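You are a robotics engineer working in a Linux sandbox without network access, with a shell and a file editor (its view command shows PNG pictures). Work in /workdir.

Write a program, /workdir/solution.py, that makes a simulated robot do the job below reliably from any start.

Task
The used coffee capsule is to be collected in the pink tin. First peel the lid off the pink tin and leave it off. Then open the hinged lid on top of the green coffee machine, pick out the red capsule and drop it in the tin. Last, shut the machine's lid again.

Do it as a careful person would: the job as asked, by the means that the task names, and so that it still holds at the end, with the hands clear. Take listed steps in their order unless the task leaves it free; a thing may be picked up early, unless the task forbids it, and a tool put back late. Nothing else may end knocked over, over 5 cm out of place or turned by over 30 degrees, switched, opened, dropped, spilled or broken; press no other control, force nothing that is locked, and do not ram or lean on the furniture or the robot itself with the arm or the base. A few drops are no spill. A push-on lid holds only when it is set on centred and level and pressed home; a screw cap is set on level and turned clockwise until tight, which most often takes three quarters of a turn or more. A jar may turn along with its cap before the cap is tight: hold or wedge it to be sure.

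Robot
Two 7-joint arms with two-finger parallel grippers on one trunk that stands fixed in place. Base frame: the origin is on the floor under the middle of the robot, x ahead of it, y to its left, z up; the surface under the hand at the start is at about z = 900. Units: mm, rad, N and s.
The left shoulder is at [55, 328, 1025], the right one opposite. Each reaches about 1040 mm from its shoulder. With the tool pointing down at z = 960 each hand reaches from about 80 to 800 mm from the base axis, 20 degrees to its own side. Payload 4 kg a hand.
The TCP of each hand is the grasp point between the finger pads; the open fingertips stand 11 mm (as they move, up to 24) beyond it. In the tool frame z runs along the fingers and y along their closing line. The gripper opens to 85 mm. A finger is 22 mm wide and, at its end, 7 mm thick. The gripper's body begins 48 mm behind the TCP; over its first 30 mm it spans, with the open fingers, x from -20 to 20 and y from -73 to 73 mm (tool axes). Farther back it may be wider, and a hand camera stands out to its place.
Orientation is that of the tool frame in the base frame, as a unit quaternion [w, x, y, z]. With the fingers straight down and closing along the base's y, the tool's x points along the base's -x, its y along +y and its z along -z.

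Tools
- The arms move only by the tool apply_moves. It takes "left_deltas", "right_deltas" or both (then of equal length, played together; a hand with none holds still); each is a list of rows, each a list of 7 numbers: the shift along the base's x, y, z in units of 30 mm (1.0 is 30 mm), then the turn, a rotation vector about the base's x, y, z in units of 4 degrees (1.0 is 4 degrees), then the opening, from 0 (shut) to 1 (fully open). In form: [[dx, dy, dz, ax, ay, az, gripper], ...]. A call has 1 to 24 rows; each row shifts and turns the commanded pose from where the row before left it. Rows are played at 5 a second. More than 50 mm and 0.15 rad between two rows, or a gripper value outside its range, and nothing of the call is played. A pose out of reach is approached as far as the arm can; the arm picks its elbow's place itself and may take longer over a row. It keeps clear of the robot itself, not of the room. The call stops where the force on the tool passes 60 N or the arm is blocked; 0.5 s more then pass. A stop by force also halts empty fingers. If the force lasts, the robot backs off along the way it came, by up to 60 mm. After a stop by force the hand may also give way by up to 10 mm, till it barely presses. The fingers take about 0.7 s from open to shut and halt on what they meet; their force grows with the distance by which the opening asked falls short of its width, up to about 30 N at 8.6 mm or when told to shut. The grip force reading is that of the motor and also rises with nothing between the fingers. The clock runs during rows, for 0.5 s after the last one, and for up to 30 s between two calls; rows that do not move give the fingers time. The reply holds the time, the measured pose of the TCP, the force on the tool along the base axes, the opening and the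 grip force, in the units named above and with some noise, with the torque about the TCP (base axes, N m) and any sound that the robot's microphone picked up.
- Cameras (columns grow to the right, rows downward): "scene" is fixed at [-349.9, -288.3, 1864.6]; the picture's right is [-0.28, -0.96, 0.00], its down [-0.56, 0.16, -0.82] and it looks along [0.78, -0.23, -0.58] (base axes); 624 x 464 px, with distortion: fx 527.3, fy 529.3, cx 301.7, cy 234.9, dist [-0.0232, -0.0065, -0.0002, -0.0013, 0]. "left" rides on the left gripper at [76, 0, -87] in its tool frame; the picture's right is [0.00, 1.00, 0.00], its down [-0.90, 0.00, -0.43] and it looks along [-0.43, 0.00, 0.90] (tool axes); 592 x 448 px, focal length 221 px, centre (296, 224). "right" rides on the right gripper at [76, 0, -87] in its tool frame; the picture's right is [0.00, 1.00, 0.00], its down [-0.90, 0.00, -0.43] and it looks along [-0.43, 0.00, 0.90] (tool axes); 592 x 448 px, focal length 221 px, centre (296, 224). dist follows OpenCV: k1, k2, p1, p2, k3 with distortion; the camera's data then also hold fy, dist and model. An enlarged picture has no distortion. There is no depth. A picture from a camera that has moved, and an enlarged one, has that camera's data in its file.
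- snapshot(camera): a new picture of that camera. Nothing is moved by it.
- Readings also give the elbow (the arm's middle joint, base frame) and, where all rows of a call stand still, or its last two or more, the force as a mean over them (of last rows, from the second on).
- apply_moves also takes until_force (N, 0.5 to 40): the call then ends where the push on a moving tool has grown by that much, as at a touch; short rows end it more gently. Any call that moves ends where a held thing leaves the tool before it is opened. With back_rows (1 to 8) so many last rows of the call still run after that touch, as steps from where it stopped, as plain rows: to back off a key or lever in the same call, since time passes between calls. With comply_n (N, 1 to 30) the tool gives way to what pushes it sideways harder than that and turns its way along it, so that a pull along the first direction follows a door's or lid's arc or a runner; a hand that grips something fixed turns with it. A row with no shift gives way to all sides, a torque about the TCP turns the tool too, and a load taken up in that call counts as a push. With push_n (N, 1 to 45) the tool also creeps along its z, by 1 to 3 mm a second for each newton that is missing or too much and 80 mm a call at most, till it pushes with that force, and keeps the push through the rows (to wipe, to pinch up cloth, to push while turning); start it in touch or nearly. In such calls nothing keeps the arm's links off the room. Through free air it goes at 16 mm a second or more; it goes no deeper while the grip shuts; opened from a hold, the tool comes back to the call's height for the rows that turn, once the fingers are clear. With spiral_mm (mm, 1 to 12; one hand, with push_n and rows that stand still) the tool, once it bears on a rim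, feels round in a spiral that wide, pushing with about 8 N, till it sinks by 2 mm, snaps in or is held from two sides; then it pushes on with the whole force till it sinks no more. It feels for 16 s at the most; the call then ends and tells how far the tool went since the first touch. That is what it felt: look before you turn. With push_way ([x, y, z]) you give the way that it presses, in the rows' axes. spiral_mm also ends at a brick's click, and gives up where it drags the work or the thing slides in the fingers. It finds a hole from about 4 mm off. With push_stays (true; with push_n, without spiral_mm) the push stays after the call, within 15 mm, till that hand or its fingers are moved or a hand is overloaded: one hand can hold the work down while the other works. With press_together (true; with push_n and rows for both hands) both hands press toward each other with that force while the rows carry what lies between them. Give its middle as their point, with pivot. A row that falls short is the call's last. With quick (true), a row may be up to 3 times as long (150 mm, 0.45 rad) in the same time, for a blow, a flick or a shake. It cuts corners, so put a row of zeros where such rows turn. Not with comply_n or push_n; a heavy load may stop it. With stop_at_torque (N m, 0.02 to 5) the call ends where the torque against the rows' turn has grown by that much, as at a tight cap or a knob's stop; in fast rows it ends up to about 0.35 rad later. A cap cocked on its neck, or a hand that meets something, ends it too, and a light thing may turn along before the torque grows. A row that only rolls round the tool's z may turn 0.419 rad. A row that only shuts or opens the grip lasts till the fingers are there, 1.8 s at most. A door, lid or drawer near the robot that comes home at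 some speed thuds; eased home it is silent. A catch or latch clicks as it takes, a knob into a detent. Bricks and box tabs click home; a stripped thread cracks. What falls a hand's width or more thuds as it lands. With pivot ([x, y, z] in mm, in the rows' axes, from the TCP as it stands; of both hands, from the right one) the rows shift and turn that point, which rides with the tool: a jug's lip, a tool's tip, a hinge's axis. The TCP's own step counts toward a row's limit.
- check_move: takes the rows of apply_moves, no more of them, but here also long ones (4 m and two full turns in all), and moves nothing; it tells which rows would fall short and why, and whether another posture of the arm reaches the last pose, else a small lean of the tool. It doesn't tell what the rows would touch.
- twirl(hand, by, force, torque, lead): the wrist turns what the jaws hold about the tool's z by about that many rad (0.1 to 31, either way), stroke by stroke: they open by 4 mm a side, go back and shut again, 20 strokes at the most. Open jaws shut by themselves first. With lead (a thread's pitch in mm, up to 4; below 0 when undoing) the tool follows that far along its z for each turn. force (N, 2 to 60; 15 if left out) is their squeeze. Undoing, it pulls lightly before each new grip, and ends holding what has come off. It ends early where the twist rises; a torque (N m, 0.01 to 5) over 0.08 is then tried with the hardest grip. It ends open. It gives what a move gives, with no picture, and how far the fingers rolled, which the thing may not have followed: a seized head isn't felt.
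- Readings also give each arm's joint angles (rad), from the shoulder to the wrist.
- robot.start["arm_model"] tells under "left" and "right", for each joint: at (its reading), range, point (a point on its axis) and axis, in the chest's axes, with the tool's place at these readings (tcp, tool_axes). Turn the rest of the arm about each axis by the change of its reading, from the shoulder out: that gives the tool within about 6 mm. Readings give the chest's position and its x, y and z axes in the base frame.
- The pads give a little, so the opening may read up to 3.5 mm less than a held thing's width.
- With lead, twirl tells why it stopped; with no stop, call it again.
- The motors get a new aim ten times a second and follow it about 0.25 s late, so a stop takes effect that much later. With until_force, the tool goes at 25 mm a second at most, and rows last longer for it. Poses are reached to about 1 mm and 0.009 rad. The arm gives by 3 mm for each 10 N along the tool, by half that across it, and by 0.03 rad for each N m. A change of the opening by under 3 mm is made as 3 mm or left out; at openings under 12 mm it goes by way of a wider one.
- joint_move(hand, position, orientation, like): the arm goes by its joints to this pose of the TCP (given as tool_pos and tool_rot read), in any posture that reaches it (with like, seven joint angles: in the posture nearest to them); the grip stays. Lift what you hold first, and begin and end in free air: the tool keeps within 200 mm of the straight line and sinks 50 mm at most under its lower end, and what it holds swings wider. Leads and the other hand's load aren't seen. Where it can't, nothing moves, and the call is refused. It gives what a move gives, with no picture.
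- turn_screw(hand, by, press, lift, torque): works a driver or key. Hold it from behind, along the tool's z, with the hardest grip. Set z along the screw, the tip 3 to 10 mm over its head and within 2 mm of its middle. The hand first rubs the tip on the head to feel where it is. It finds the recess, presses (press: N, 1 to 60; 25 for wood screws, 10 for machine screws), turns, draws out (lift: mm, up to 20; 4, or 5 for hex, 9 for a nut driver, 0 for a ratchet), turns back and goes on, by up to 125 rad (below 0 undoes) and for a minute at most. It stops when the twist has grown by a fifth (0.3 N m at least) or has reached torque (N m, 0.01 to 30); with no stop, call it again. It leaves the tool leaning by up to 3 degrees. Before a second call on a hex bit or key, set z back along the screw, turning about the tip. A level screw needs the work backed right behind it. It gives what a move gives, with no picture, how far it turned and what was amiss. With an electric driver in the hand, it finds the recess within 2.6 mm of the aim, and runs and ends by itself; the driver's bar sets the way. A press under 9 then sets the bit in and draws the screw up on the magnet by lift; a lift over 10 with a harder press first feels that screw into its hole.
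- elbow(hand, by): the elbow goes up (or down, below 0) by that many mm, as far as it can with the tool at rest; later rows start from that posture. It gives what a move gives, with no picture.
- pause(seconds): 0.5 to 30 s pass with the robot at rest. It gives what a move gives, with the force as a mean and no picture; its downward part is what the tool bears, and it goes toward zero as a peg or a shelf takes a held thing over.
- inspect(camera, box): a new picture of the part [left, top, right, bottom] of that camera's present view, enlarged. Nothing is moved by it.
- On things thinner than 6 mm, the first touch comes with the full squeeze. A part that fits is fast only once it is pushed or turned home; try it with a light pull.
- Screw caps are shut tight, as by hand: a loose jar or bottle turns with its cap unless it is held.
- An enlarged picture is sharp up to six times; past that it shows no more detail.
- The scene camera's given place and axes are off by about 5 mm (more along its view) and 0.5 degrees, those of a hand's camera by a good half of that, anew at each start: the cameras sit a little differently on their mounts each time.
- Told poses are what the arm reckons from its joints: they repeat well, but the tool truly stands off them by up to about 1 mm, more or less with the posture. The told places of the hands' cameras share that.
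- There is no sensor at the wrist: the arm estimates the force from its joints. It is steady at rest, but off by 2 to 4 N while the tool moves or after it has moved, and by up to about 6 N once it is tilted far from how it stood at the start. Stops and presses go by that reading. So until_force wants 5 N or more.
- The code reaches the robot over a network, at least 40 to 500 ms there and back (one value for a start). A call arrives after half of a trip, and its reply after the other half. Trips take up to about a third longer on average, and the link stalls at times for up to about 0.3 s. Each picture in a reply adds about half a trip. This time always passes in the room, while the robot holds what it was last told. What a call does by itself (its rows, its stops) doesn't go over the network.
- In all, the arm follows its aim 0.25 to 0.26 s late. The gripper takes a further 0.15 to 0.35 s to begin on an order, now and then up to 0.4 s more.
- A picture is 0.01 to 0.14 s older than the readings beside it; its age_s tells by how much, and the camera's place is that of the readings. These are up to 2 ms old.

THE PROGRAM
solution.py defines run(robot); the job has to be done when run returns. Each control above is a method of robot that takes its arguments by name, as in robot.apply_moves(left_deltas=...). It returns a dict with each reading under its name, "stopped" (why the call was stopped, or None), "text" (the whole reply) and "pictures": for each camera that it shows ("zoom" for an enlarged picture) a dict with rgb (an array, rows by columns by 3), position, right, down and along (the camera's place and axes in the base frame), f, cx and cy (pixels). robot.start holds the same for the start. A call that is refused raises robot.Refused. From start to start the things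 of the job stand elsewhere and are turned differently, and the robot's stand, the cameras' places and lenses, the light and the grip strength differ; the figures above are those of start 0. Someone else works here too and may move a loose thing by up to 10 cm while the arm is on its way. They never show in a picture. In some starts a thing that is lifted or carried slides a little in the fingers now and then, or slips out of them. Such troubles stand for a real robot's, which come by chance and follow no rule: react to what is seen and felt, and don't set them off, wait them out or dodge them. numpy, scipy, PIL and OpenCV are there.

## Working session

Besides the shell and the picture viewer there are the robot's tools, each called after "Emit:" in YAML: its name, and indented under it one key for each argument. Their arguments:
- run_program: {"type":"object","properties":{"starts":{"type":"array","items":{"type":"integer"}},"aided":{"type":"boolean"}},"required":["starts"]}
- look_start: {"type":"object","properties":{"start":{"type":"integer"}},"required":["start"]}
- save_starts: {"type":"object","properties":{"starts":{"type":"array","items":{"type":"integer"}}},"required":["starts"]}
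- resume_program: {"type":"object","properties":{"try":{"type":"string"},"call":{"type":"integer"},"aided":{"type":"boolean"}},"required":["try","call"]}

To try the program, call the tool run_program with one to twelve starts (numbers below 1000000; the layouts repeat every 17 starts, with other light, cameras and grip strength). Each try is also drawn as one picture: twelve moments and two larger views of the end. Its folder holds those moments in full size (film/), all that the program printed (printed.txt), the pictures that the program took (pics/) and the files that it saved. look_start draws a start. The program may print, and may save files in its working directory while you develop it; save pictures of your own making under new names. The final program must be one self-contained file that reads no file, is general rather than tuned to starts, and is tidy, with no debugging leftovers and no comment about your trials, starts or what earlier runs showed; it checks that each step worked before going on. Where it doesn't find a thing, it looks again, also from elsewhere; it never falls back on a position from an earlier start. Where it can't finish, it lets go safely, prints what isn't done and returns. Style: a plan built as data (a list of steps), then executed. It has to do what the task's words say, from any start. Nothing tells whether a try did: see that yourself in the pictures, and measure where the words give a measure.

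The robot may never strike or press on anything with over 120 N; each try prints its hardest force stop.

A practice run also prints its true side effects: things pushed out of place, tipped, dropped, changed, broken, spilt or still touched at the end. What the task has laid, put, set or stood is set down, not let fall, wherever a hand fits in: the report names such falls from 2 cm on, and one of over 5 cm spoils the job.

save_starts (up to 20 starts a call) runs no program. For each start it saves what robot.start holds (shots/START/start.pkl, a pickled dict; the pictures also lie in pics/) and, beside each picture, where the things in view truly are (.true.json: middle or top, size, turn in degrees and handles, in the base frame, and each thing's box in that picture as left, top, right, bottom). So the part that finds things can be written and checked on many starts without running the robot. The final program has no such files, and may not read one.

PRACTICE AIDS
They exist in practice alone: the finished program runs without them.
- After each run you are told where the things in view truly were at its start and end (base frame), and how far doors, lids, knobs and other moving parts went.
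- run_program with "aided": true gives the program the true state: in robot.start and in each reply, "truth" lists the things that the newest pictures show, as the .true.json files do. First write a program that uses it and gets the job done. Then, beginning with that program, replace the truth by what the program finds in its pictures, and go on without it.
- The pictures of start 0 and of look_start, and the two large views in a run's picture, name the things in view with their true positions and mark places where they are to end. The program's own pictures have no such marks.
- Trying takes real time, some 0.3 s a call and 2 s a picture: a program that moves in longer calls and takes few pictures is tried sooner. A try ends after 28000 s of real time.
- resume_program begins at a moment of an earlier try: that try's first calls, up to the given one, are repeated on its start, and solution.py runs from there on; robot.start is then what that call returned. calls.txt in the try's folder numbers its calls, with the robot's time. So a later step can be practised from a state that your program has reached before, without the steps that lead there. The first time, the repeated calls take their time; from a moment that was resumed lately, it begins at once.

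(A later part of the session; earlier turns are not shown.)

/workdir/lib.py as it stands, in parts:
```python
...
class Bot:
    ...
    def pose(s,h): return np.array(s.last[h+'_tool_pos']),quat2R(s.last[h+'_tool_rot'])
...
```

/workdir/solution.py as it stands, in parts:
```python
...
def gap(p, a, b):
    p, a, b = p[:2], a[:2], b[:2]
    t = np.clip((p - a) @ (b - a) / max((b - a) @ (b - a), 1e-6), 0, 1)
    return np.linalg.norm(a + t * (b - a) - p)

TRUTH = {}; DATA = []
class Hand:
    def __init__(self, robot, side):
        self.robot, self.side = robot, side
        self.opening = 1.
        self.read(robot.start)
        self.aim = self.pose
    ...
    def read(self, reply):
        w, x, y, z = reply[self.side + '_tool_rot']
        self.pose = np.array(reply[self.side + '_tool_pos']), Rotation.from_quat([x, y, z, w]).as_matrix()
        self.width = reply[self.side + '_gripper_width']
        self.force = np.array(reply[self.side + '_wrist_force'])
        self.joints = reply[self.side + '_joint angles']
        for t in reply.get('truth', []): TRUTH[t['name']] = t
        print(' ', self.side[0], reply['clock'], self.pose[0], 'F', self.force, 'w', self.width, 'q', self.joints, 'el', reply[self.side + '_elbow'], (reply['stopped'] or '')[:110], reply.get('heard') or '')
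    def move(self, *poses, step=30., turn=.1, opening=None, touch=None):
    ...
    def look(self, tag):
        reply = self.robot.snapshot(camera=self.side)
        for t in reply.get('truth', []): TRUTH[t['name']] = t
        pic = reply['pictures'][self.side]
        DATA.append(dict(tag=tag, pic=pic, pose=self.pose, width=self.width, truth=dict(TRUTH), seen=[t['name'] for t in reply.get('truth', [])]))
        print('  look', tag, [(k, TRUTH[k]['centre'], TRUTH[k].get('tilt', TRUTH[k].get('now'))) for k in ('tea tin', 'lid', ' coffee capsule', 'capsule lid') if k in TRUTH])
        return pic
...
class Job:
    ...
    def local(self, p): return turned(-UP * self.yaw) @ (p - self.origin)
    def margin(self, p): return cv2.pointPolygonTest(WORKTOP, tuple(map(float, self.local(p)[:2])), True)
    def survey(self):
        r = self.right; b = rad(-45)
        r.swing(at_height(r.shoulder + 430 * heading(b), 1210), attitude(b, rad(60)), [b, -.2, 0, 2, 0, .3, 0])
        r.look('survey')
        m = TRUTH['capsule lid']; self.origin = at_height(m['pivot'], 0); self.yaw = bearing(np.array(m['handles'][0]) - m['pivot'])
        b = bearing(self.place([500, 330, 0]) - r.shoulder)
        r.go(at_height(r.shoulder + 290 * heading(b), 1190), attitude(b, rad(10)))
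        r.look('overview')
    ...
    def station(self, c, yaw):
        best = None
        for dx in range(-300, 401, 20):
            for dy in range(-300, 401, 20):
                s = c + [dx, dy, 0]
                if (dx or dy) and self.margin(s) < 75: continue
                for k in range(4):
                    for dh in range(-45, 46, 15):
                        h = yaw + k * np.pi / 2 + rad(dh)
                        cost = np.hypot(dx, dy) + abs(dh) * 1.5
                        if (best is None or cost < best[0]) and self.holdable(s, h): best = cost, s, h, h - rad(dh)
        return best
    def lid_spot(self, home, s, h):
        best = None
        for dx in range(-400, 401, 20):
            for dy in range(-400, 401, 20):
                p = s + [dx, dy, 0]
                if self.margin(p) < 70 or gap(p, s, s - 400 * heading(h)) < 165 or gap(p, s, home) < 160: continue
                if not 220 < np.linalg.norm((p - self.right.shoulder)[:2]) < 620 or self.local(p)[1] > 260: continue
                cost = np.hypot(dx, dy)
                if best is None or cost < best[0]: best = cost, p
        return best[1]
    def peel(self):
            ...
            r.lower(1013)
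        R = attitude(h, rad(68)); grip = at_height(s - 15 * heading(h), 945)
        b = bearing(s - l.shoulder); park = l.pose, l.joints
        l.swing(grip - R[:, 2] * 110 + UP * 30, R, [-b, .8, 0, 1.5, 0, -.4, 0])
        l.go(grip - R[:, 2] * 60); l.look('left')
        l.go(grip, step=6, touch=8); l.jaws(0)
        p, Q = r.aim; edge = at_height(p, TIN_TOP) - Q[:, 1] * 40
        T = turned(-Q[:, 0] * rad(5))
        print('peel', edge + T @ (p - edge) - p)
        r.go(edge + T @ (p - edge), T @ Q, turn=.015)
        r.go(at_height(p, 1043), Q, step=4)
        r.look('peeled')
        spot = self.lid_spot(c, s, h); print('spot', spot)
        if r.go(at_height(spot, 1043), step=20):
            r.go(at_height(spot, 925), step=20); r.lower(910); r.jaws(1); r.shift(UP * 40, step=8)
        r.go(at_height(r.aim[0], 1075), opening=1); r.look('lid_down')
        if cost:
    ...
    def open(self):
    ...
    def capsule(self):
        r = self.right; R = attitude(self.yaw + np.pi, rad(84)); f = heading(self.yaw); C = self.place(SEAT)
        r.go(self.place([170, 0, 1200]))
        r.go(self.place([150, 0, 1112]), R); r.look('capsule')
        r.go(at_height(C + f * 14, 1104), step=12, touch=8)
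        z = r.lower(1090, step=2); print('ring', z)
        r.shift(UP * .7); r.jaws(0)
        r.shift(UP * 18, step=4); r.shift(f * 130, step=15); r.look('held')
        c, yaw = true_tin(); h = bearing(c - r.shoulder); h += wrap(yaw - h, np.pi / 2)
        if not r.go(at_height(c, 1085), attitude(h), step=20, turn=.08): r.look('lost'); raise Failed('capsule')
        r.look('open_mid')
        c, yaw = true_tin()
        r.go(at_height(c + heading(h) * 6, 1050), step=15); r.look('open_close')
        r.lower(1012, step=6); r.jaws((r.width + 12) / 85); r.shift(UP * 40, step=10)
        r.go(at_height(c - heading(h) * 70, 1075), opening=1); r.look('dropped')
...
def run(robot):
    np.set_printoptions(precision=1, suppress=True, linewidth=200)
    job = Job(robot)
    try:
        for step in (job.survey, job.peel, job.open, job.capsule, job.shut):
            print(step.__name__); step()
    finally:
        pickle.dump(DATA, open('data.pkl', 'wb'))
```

View /workdir/v/a.png

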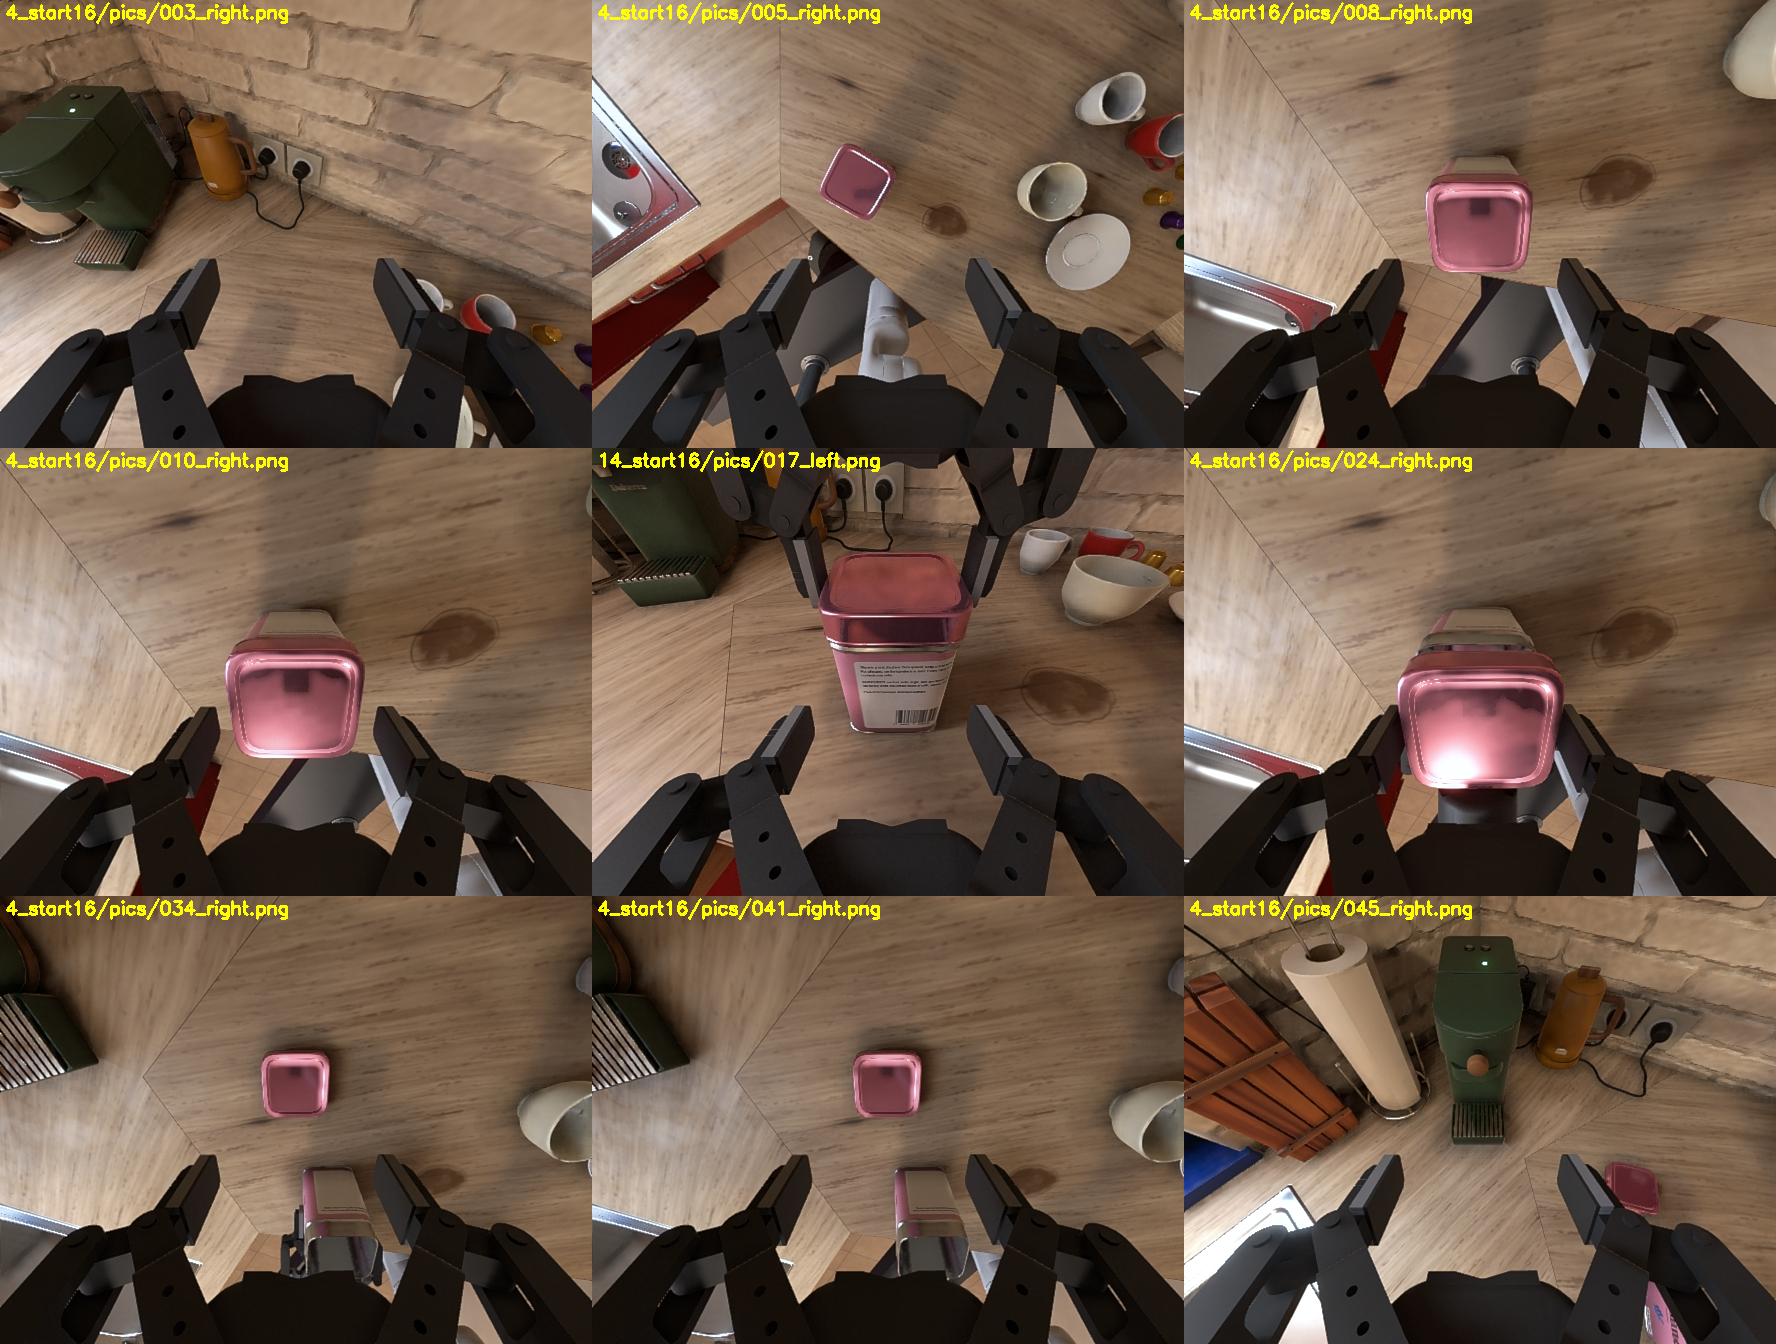

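View /workdir/v/b.png

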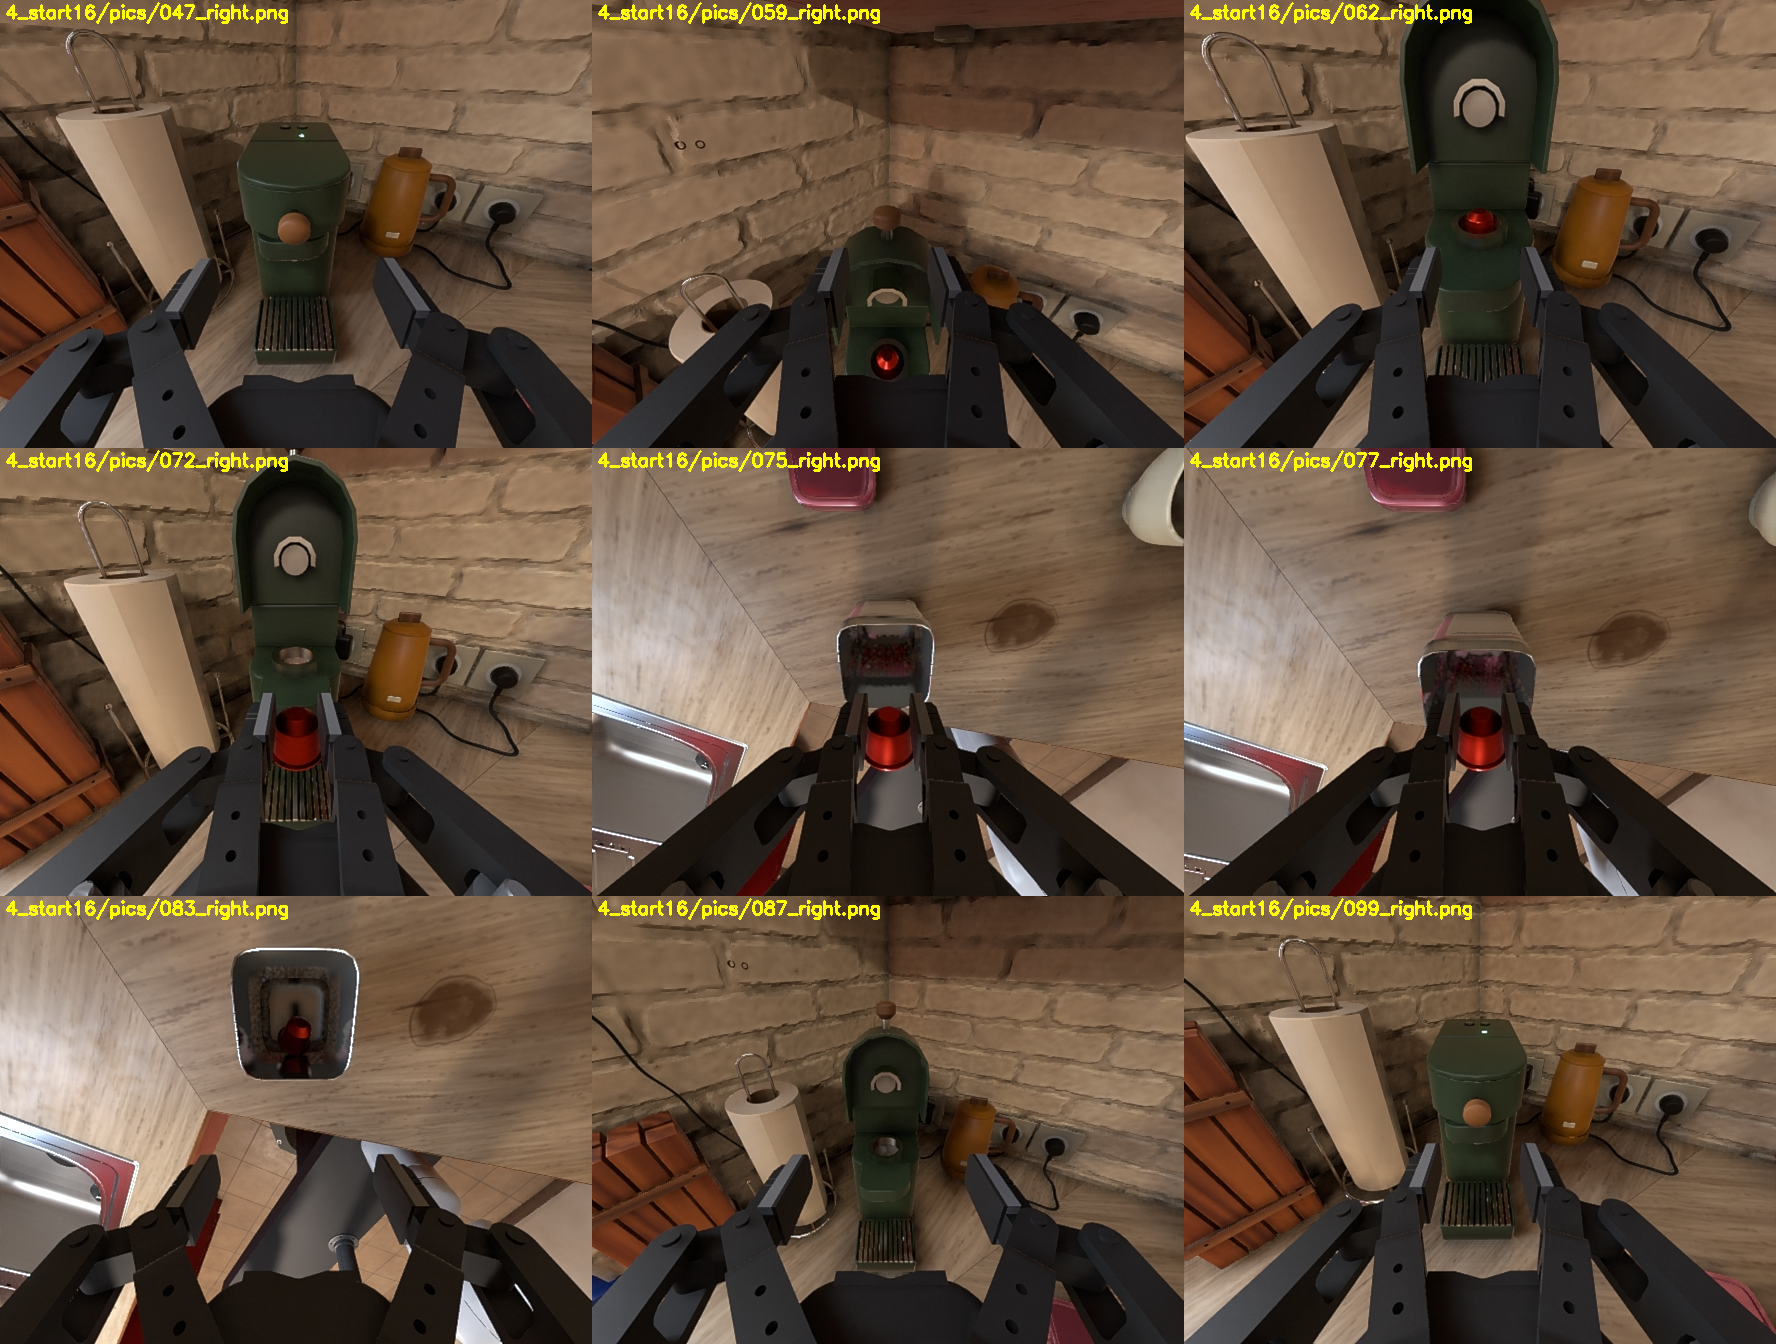

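View /workdir/runs/014_start16/film.png

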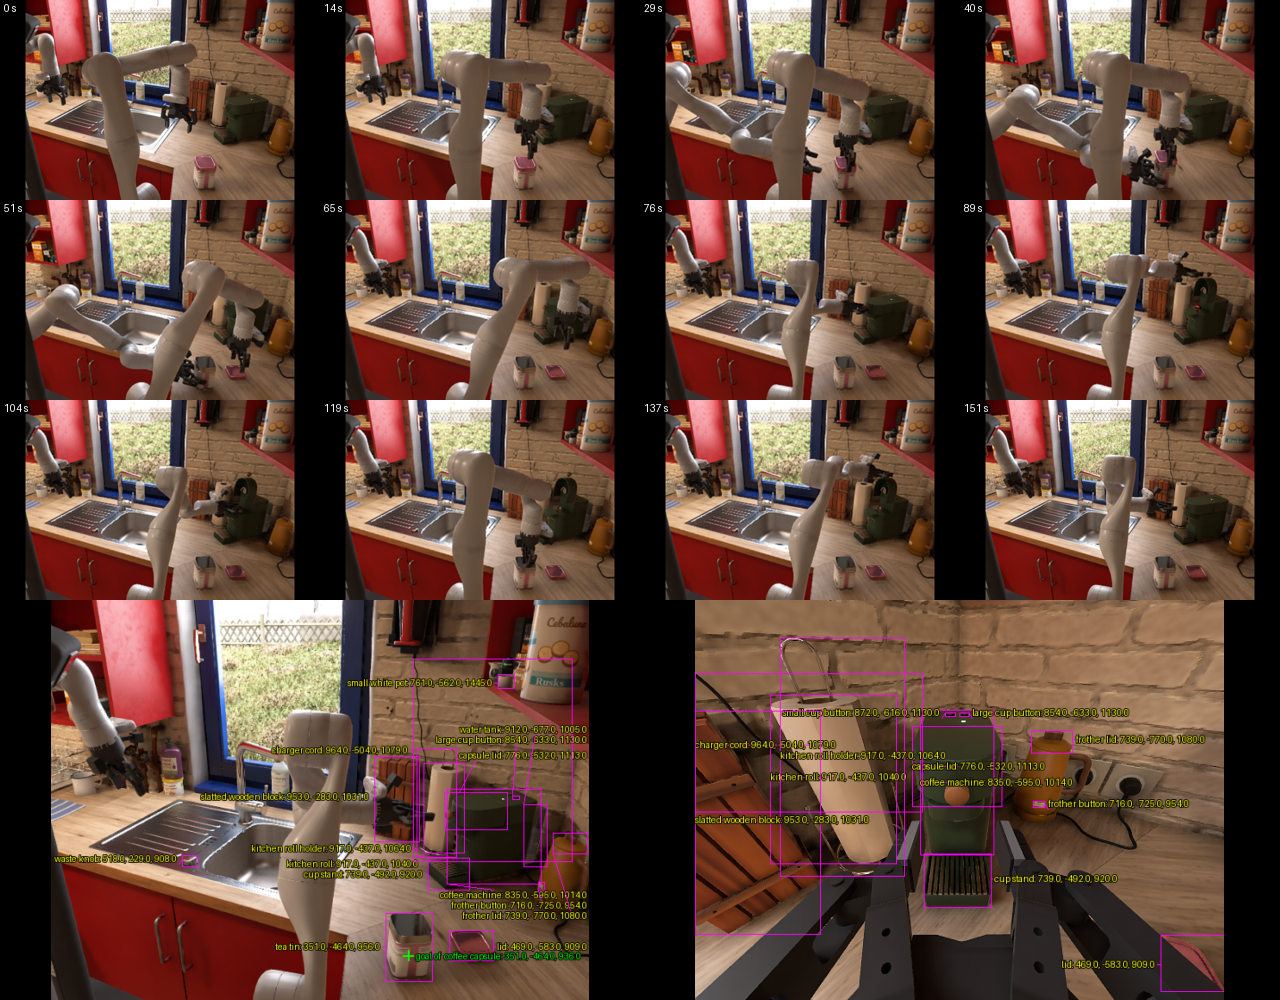

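```bash
cd /workdir; python3 - <<'E'
s=open('solution.py').read()
s=s.replace("    def survey(self):","""    def shelf(self, p):
        x, y, _ = self.local(p); return ((x - 1) * 704 - (y + 108) * 358) / 790
    def survey(self):""")
s=s.replace("if self.margin(p) < 70 or gap(p, s, s - 400","if self.margin(p) < 70 or self.shelf(p) < 70 or gap(p, s, s - 400")
s=s.replace("if (dx or dy) and self.margin(s) < 75: continue","if (dx or dy) and (self.margin(s) < 75 or self.shelf(s) < 70): continue")
s=s.replace("print(' ', self.side[0], reply['clock'], self.pose[0], 'F', self.force, 'w', self.width, 'q', self.joints, 'el', reply[self.side + '_elbow'], (reply['stopped'] or '')[:110], reply.get('heard') or '')",
"LOG.write(' '.join(map(str, (' ', self.side[0], reply['clock'], self.pose[0], 'F', self.force, 'w', self.width, 'q', np.array(self.joints), 'el', np.array(reply[self.side + '_elbow']), (reply['stopped'] or '')[:150], reply.get('heard') or '')))+'\\n')\n        if reply['stopped'] and 'as much as was asked' not in reply['stopped']: print(reply['clock'], self.side, reply['stopped'][:150])")
s=s.replace("TRUTH = {}; DATA = []","""TRUTH = {}; DATA = []
import builtins
LOG = open('log.txt', 'w')
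def note(*a): LOG.write(' '.join(map(str, a)) + '\\n')
def print(*a): note(*a); builtins.print(*a)""")
s=s.replace("print('  look'","note('  look'").replace("print(step.__name__)","note(step.__name__)").replace("print('peel'","note('peel'").replace("print('ring'","note('ring'")
s=s.replace("pickle.dump(DATA, open('data.pkl', 'wb'))","pickle.dump(DATA, open('data.pkl', 'wb')); LOG.flush()")
open('solution.py','w').write(s)
E
grep -n "shelf" solution.py
```

```text
99:    def shelf(self, p):
121:                if (dx or dy) and (self.margin(s) < 75 or self.shelf(s) < 70): continue
133:                if self.margin(p) < 70 or self.shelf(p) < 70 or gap(p, s, s - 400 * heading(h)) < 165 or gap(p, s, home) < 160: continue
```

Emit:
run_program:
  starts: [0,1,2,3,4,5]
  aided: true

```text
start 0: the program ran to its end; ended at 151 s after 78 calls; force stops 0; side effects: none; picture: runs/015_start0/film.png
truly, at the start (base frame, mm): tea tin middle [313.0, -572.0, 956.0], turned -69.0 degrees; capsule lid middle [777.0, -532.0, 1113.0], turned to -0.0 degrees (shut 0.0, open 95.0); teacup middle [147.0, -707.0, 931.0], turned -154.0 degrees; lid middle [313.0, -572.0, 1007.0], turned -69.0 degrees; espresso cup middle [223.0, -831.0, 928.0], turned -144.0 degrees; waste knob middle [518.0, 229.0, 908.0], turned to -0.0 degrees (shut 0.0, open 70.0); saucer middle [0.0, -737.0, 910.0], turned -164.0 degrees; espresso cup middle [132.0, -877.0, 928.0], turned 166.0 degrees; mild roast coffee capsule middle [30.0, -883.0, 913.0], turned -90.0 degrees; ramekin middle [260.0, -767.0, 1456.0], turned -165.0 degrees; mild roast coffee capsule middle [47.0, -942.0, 913.0], turned -90.0 degrees; dark roast coffee capsule middle [-30.0, -899.0, 913.0], turned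 -90.0 degrees; dark roast coffee capsule middle [-13.0, -959.0, 913.0], turned -90.0 degrees; strawberry jam jar middle [368.0, -748.0, 1484.0], turned -165.0 degrees
truly, at the end (base frame, mm): tea tin middle [313.0, -572.0, 956.0], turned -69.0 degrees; capsule lid middle [777.0, -532.0, 1113.0], turned to -0.0 degrees (shut 0.0, open 95.0); cup stand middle [739.0, -492.0, 920.0], turned -137.0 degrees; kitchen roll middle [917.0, -437.0, 1040.0], turned -90.0 degrees; coffee machine middle [835.0, -595.0, 1014.0], turned -137.0 degrees; large cup button middle [854.0, -633.0, 1130.0], slid to -0.0 (shut 0.0, open 2.0); small cup button middle [872.0, -616.0, 1130.0], slid to -0.0 (shut 0.0, open 2.0); lid middle [473.0, -512.0, 909.0], turned -69.0 degrees; charger cord middle [964.0, -504.0, 1079.0]; kitchen roll holder middle [917.0, -437.0, 1064.0], turned -104.0 degrees; slatted wooden block middle [953.0, -283.0, 1031.0], turned -91.0 degrees; frother button middle [716.0, -725.0, 954.0], slid to -0.0 (shut 0.0, open 2.0); small white pot middle [761.0, -562.0, 1445.0], turned -90.0 degrees; frother lid middle [739.0, -770.0, 1080.0], turned -152.0 degrees; water tank middle [912.0, -677.0, 1005.0], turned -137.0 degrees; sweetener box middle [816.0, -559.0, 1451.0], turned -165.0 degrees
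truly, parts that move: capsule lid turns from 0 (shut) to 95 (open) degrees: -0 at the start, -0 to 94.8 on the way, -0 at the end; waste knob turns from 0 (shut) to 70 (open) degrees: -0 at the start, -0 to -0 on the way, -0 at the end; frother button slides from 0 (shut) to 2 (open) mm: -0 at the start, -0 to -0 on the way, -0 at the end; tap spout turns from -15 (shut) to 95 (open) degrees: 0 at the start, 0 to 0 on the way, 0 at the end; small cup button slides from 0 (shut) to 2 (open) mm: -0 at the start, -0 to -0 on the way, -0 at the end; large cup button slides from 0 (shut) to 2 (open) mm: -0 at the start, -0 to -0 on the way, -0 at the end
station 0.0 [ 313. -572.    0.] [-69. -69.]
spot [ 473. -512.    0.]

start 1: the program ran to its end; ended at 184 s after 93 calls; force stops 0; side effects: none; picture: runs/015_start1/film.png
truly, at the start (base frame, mm): tea tin middle [273.0, -632.0, 956.0], turned 92.0 degrees; capsule lid middle [727.0, -582.0, 1113.0], turned to -0.0 degrees (shut 0.0, open 95.0); lid middle [273.0, -632.0, 1007.0], turned 92.0 degrees; teacup middle [276.0, -757.0, 931.0], turned -154.0 degrees; saucer middle [129.0, -787.0, 910.0], turned -164.0 degrees; waste knob middle [468.0, 179.0, 908.0], turned to -0.0 degrees (shut 0.0, open 70.0); mild roast coffee capsule middle [159.0, -933.0, 913.0], turned -90.0 degrees; espresso cup middle [260.0, -927.0, 928.0], turned 166.0 degrees; espresso cup middle [352.0, -881.0, 928.0], turned -144.0 degrees; ramekin middle [210.0, -817.0, 1456.0], turned -165.0 degrees; dark roast coffee capsule middle [99.0, -949.0, 913.0], turned -90.0 degrees; decaf coffee capsule middle [39.0, -966.0, 913.0], turned -90.0 degrees; mild roast coffee capsule middle [175.0, -992.0, 913.0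], turned -90.0 degrees; strawberry jam jar middle [318.0, -798.0, 1484.0], turned -165.0 degrees; dark roast coffee capsule middle [115.0, -1009.0, 913.0], turned -90.0 degrees; tap spout middle [762.0, 133.0, 1148.0], turned to 0.0 degrees (shut -15.0, open 95.0)
truly, at the end (base frame, mm): tea tin middle [273.0, -632.0, 956.0], turned 92.0 degrees; capsule lid middle [727.0, -582.0, 1113.0], turned to -0.0 degrees (shut 0.0, open 95.0);  coffee capsule middle [269.0, -636.0, 917.0], turned 167.0 degrees; cup stand middle [689.0, -542.0, 920.0], turned -137.0 degrees; kitchen roll middle [867.0, -487.0, 1040.0], turned -90.0 degrees; coffee machine middle [785.0, -645.0, 1014.0], turned -137.0 degrees; lid middle [454.0, -592.0, 909.0], turned 92.0 degrees; small cup button middle [822.0, -666.0, 1130.0], slid to -0.0 (shut 0.0, open 2.0); large cup button middle [804.0, -683.0, 1130.0], slid to -0.0 (shut 0.0, open 2.0); waste knob middle [468.0, 179.0, 908.0], turned to -0.0 degrees (shut 0.0, open 70.0); charger cord middle [914.0, -554.0, 1079.0]; kitchen roll holder middle [867.0, -487.0, 1064.0], turned -104.0 degrees; slatted wooden block middle [903.0, -333.0, 1031.0], turned -91.0 degrees; frother button middle [666.0, -775.0, 954.0], slid to -0.0 (shut 0.0, open 2.0); small white pot middle [711.0, -612.0, 1445.0], turned -90.0 degrees; frother lid middle [689.0, -820.0, 1080.0], turned -152.0 degrees
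truly, parts that move: capsule lid turns from 0 (shut) to 95 (open) degrees: -0 at the start, -0 to 94.5 on the way, -0 at the end; waste knob turns from 0 (shut) to 70 (open) degrees: -0 at the start, -0 to -0 on the way, -0 at the end; tap spout turns from -15 (shut) to 95 (open) degrees: 0 at the start, 0 to 0 on the way, 0 at the end; frother button slides from 0 (shut) to 2 (open) mm: -0 at the start, -0 to -0 on the way, -0 at the end; large cup button slides from 0 (shut) to 2 (open) mm: -0 at the start, -0 to -0 on the way, -0 at the end; small cup button slides from 0 (shut) to 2 (open) mm: -0 at the start, -0 to -0 on the way, -0 at the end
station 20.0 [ 273. -612.    0.] [272. 272.]
spot [ 453. -592.    0.]

start 2: the program ran to its end; ended at 152 s after 78 calls; force stops 0; side effects: none; picture: runs/015_start2/film.png
truly, at the start (base frame, mm): tea tin middle [254.0, -440.0, 956.0], turned -97.0 degrees; capsule lid middle [777.0, -532.0, 1113.0], turned to -0.0 degrees (shut 0.0, open 95.0); lid middle [254.0, -440.0, 1007.0], turned -97.0 degrees; waste knob middle [518.0, 229.0, 908.0], turned to -0.0 degrees (shut 0.0, open 70.0); teacup middle [253.0, -566.0, 931.0], turned -154.0 degrees; espresso cup middle [329.0, -690.0, 928.0], turned -144.0 degrees
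truly, at the end (base frame, mm): tea tin middle [254.0, -440.0, 956.0], turned -97.0 degrees; capsule lid middle [777.0, -532.0, 1113.0], turned to -0.0 degrees (shut 0.0, open 95.0); cup stand middle [739.0, -492.0, 920.0], turned -137.0 degrees; kitchen roll middle [917.0, -437.0, 1040.0], turned -90.0 degrees; coffee machine middle [835.0, -595.0, 1014.0], turned -137.0 degrees; large cup button middle [854.0, -633.0, 1130.0], slid to -0.0 (shut 0.0, open 2.0); small cup button middle [872.0, -616.0, 1130.0], slid to -0.0 (shut 0.0, open 2.0); waste knob middle [518.0, 229.0, 908.0], turned to -0.0 degrees (shut 0.0, open 70.0); charger cord middle [964.0, -504.0, 1079.0]; kitchen roll holder middle [917.0, -437.0, 1064.0], turned -104.0 degrees; slatted wooden block middle [953.0, -283.0, 1031.0], turned -91.0 degrees; lid middle [414.0, -500.0, 909.0], turned -97.0 degrees; frother button middle [716.0, -725.0, 954.0], slid to -0.0 (shut 0.0, open 2.0); frother lid middle [739.0, -770.0, 1080.0], turned -152.0 degrees; small white pot middle [761.0, -562.0, 1445.0], turned -90.0 degrees; water tank middle [912.0, -677.0, 1005.0], turned -137.0 degrees
truly, parts that move: capsule lid turns from 0 (shut) to 95 (open) degrees: -0 at the start, -0 to 94.8 on the way, -0 at the end; waste knob turns from 0 (shut) to 70 (open) degrees: -0 at the start, -0 to -0 on the way, -0 at the end; frother button slides from 0 (shut) to 2 (open) mm: -0 at the start, -0 to -0 on the way, -0 at the end; tap spout turns from -15 (shut) to 95 (open) degrees: 0 at the start, 0 to 0 on the way, 0 at the end; small cup button slides from 0 (shut) to 2 (open) mm: -0 at the start, -0 to -0 on the way, -0 at the end; large cup button slides from 0 (shut) to 2 (open) mm: -0 at the start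, -0 to -0 on the way, -0 at the end
station 0.0 [ 254. -440.    0.] [-97. -97.]
spot [ 414. -500.    0.]

start 3: the program ran to its end; ended at 201 s after 95 calls; force stops 0; side effects: none; picture: runs/015_start3/film.png
truly, at the start (base frame, mm): tea tin middle [184.0, -525.0, 956.0], turned 121.0 degrees; capsule lid middle [777.0, -532.0, 1113.0], turned to -0.0 degrees (shut 0.0, open 95.0); lid middle [184.0, -525.0, 1007.0], turned 121.0 degrees; teacup middle [120.0, -707.0, 931.0], turned -154.0 degrees; espresso cup middle [196.0, -831.0, 928.0], turned -144.0 degrees; waste knob middle [518.0, 229.0, 908.0], turned to -0.0 degrees (shut 0.0, open 70.0); espresso cup middle [105.0, -877.0, 928.0], turned 166.0 degrees; saucer middle [-27.0, -737.0, 910.0], turned -164.0 degrees; ramekin middle [260.0, -767.0, 1456.0], turned -165.0 degrees; mild roast coffee capsule middle [3.0, -883.0, 913.0], turned -90.0 degrees; mild roast coffee capsule middle [20.0, -942.0, 913.0], turned -90.0 degrees; dark roast coffee capsule middle [-56.0, -899.0, 913.0], turned -90.0 degrees; strawberry jam jar middle [368.0, -748.0, 1484.0], turned -165.0 degrees; dark roast coffee capsule middle [-40.0, -959.0, 913.0], turned -90.0 degrees; decaf coffee capsule middle [-116.0, -916.0, 913.0], turned -90.0 degrees
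truly, at the end (base frame, mm): tea tin middle [184.0, -527.0, 956.0], turned 120.0 degrees; capsule lid middle [776.0, -532.0, 1113.0], turned to -0.0 degrees (shut 0.0, open 95.0); cup stand middle [739.0, -492.0, 920.0], turned -137.0 degrees; kitchen roll middle [917.0, -437.0, 1040.0], turned -90.0 degrees; coffee machine middle [835.0, -595.0, 1014.0], turned -137.0 degrees; large cup button middle [854.0, -633.0, 1130.0], slid to -0.0 (shut 0.0, open 2.0); small cup button middle [872.0, -616.0, 1130.0], slid to -0.0 (shut 0.0, open 2.0); waste knob middle [518.0, 229.0, 908.0], turned to -0.0 degrees (shut 0.0, open 70.0); charger cord middle [964.0, -504.0, 1079.0]; kitchen roll holder middle [917.0, -437.0, 1064.0], turned -104.0 degrees; slatted wooden block middle [953.0, -283.0, 1031.0], turned -91.0 degrees; lid middle [404.0, -505.0, 909.0], turned 151.0 degrees; frother button middle [716.0, -725.0, 954.0], slid to -0.0 (shut 0.0, open 2.0); small white pot middle [761.0, -562.0, 1445.0], turned -90.0 degrees; frother lid middle [739.0, -770.0, 1080.0], turned -152.0 degrees; water tank middle [912.0, -677.0, 1005.0], turned -137.0 degrees
truly, parts that move: capsule lid turns from 0 (shut) to 95 (open) degrees: -0 at the start, -0 to 94.2 on the way, -0 at the end; waste knob turns from 0 (shut) to 70 (open) degrees: -0 at the start, -0 to -0 on the way, -0 at the end; frother button slides from 0 (shut) to 2 (open) mm: -0 at the start, -0 to -0 on the way, -0 at the end; tap spout turns from -15 (shut) to 95 (open) degrees: 0 at the start, 0 to 0 on the way, 0 at the end; large cup button slides from 0 (shut) to 2 (open) mm: -0 at the start, -0 to -0 on the way, -0 at the end; small cup button slides from 0 (shut) to 2 (open) mm: -0 at the start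, -0 to -0 on the way, -0 at the end
station 45.0 [ 184. -525.    0.] [241. 211.]
spot [ 404. -505.    0.]

start 4: the program crashed; ended at 22 s after 14 calls; force stops 0; side effects: tea tin was pushed out of place; tea tin/cap is still touched; picture: runs/015_start4/film.png
truly, at the start (base frame, mm): tea tin middle [-11.0, -721.0, 956.0], turned 9.0 degrees; capsule lid middle [208.0, -961.0, 1113.0], turned to -0.0 degrees (shut 0.0, open 95.0); lid middle [-11.0, -721.0, 1007.0], turned 9.0 degrees; cup stand middle [210.0, -906.0, 920.0], turned 178.0 degrees; teacup middle [-221.0, -779.0, 931.0], turned 161.0 degrees; coffee machine middle [205.0, -1046.0, 1014.0], turned 178.0 degrees; frother button middle [29.0, -1054.0, 954.0], slid to -0.0 (shut 0.0, open 2.0); frother lid middle [14.0, -1102.0, 1080.0], turned 163.0 degrees; espresso cup middle [-255.0, -921.0, 928.0], turned 171.0 degrees; small white pot middle [176.0, -971.0, 1445.0], turned -135.0 degrees; frother cord middle [-119.0, -1022.0, 909.0]
truly, at the end (base frame, mm): tea tin middle [-70.0, -600.0, 956.0], turned 9.0 degrees; capsule lid middle [208.0, -961.0, 1113.0], turned to -0.0 degrees (shut 0.0, open 95.0); lid middle [-70.0, -600.0, 1007.0], turned 9.0 degrees; teacup middle [-221.0, -779.0, 931.0], turned 161.0 degrees; saucer middle [-346.0, -697.0, 910.0], turned 151.0 degrees; espresso cup middle [-255.0, -921.0, 928.0], turned 171.0 degrees; espresso cup middle [-351.0, -889.0, 928.0], turned 121.0 degrees; cup stand middle [210.0, -906.0, 920.0], turned 178.0 degrees; frother cord middle [-119.0, -1022.0, 909.0]
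truly, parts that move: capsule lid turns from 0 (shut) to 95 (open) degrees: -0 at the start, -0 to -0 on the way, -0 at the end; frother button slides from 0 (shut) to 2 (open) mm: -0 at the start, -0 to -0 on the way, -0 at the end; tap spout turns from -15 (shut) to 95 (open) degrees: 0 at the start, 0 to 0 on the way, 0 at the end; tap lever turns from 0 (shut) to 30 (open) degrees: 0 at the start, 0 to 0 on the way, 0 at the end
station 134.16407864998737 [ -71. -601.    0.] [279. 279.]
Traceback (most recent call last):
  File "solution.py", line 223, in run
    note(step.__name__); step()
                         ~~~~^^
  File "solution.py", line 157, in peel
    l.swing(grip - R[:, 2] * 110 + UP * 30, R, [-b, .8, 0, 1.5, 0, -.4, 0])
    ~~~~~~~^^^^^^^^^^^^^^^^^^^^^^^^^^^^^^^^^^^^^^^^^^^^^^^^^^^^^^^^^^^^^^^^
  File "solution.py", line 74, in swing
    reply = self.robot.joint_move(hand=self.side, position=p.tolist(), orientation=[w, x, y, z], like=[float(a) for a in like])
Refused: it found no way there; nothing moved

start 5: the program ran to its end; ended at 171 s after 93 calls; force stops 0; side effects: none; picture: runs/015_start5/film.png
truly, at the start (base frame, mm): tea tin middle [438.0, -554.0, 956.0], turned 44.0 degrees; capsule lid middle [777.0, -532.0, 1113.0], turned to -0.0 degrees (shut 0.0, open 95.0); lid middle [438.0, -554.0, 1007.0], turned 44.0 degrees; waste knob middle [518.0, 229.0, 908.0], turned to -0.0 degrees (shut 0.0, open 70.0); teacup middle [362.0, -707.0, 931.0], turned -154.0 degrees
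truly, at the end (base frame, mm): tea tin middle [439.0, -554.0, 956.0], turned 44.0 degrees; capsule lid middle [777.0, -532.0, 1113.0], turned to -0.0 degrees (shut 0.0, open 95.0);  coffee capsule middle [448.0, -566.0, 917.0], turned 174.0 degrees; cup stand middle [739.0, -492.0, 920.0], turned -137.0 degrees; lid middle [598.0, -494.0, 909.0], turned 29.0 degrees; kitchen roll middle [917.0, -437.0, 1040.0], turned -90.0 degrees; coffee machine middle [835.0, -595.0, 1014.0], turned -137.0 degrees; large cup button middle [854.0, -633.0, 1130.0], slid to -0.0 (shut 0.0, open 2.0); small cup button middle [872.0, -616.0, 1130.0], slid to -0.0 (shut 0.0, open 2.0); charger cord middle [964.0, -504.0, 1079.0]; kitchen roll holder middle [917.0, -437.0, 1064.0], turned -104.0 degrees; slatted wooden block middle [953.0, -283.0, 1031.0], turned -91.0 degrees; frother button middle [716.0, -725.0, 954.0], slid to -0.0 (shut 0.0, open 2.0); small white pot middle [761.0, -562.0, 1445.0], turned -90.0 degrees; frother lid middle [739.0, -770.0, 1080.0], turned -152.0 degrees; water tank middle [912.0, -677.0, 1005.0], turned -137.0 degrees
truly, parts that move: capsule lid turns from 0 (shut) to 95 (open) degrees: -0 at the start, -0 to 94.6 on the way, -0 at the end; waste knob turns from 0 (shut) to 70 (open) degrees: -0 at the start, -0 to -0 on the way, -0 at the end; small cup button slides from 0 (shut) to 2 (open) mm: -0 at the start, -0 to -0 on the way, -0 at the end; large cup button slides from 0 (shut) to 2 (open) mm: -0 at the start, -0 to -0 on the way, -0 at the end; frother button slides from 0 (shut) to 2 (open) mm: -0 at the start, -0 to -0 on the way, -0 at the end
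station 22.5 [ 438. -554.    0.] [299. 314.]
spot [ 598. -494.    0.]
```

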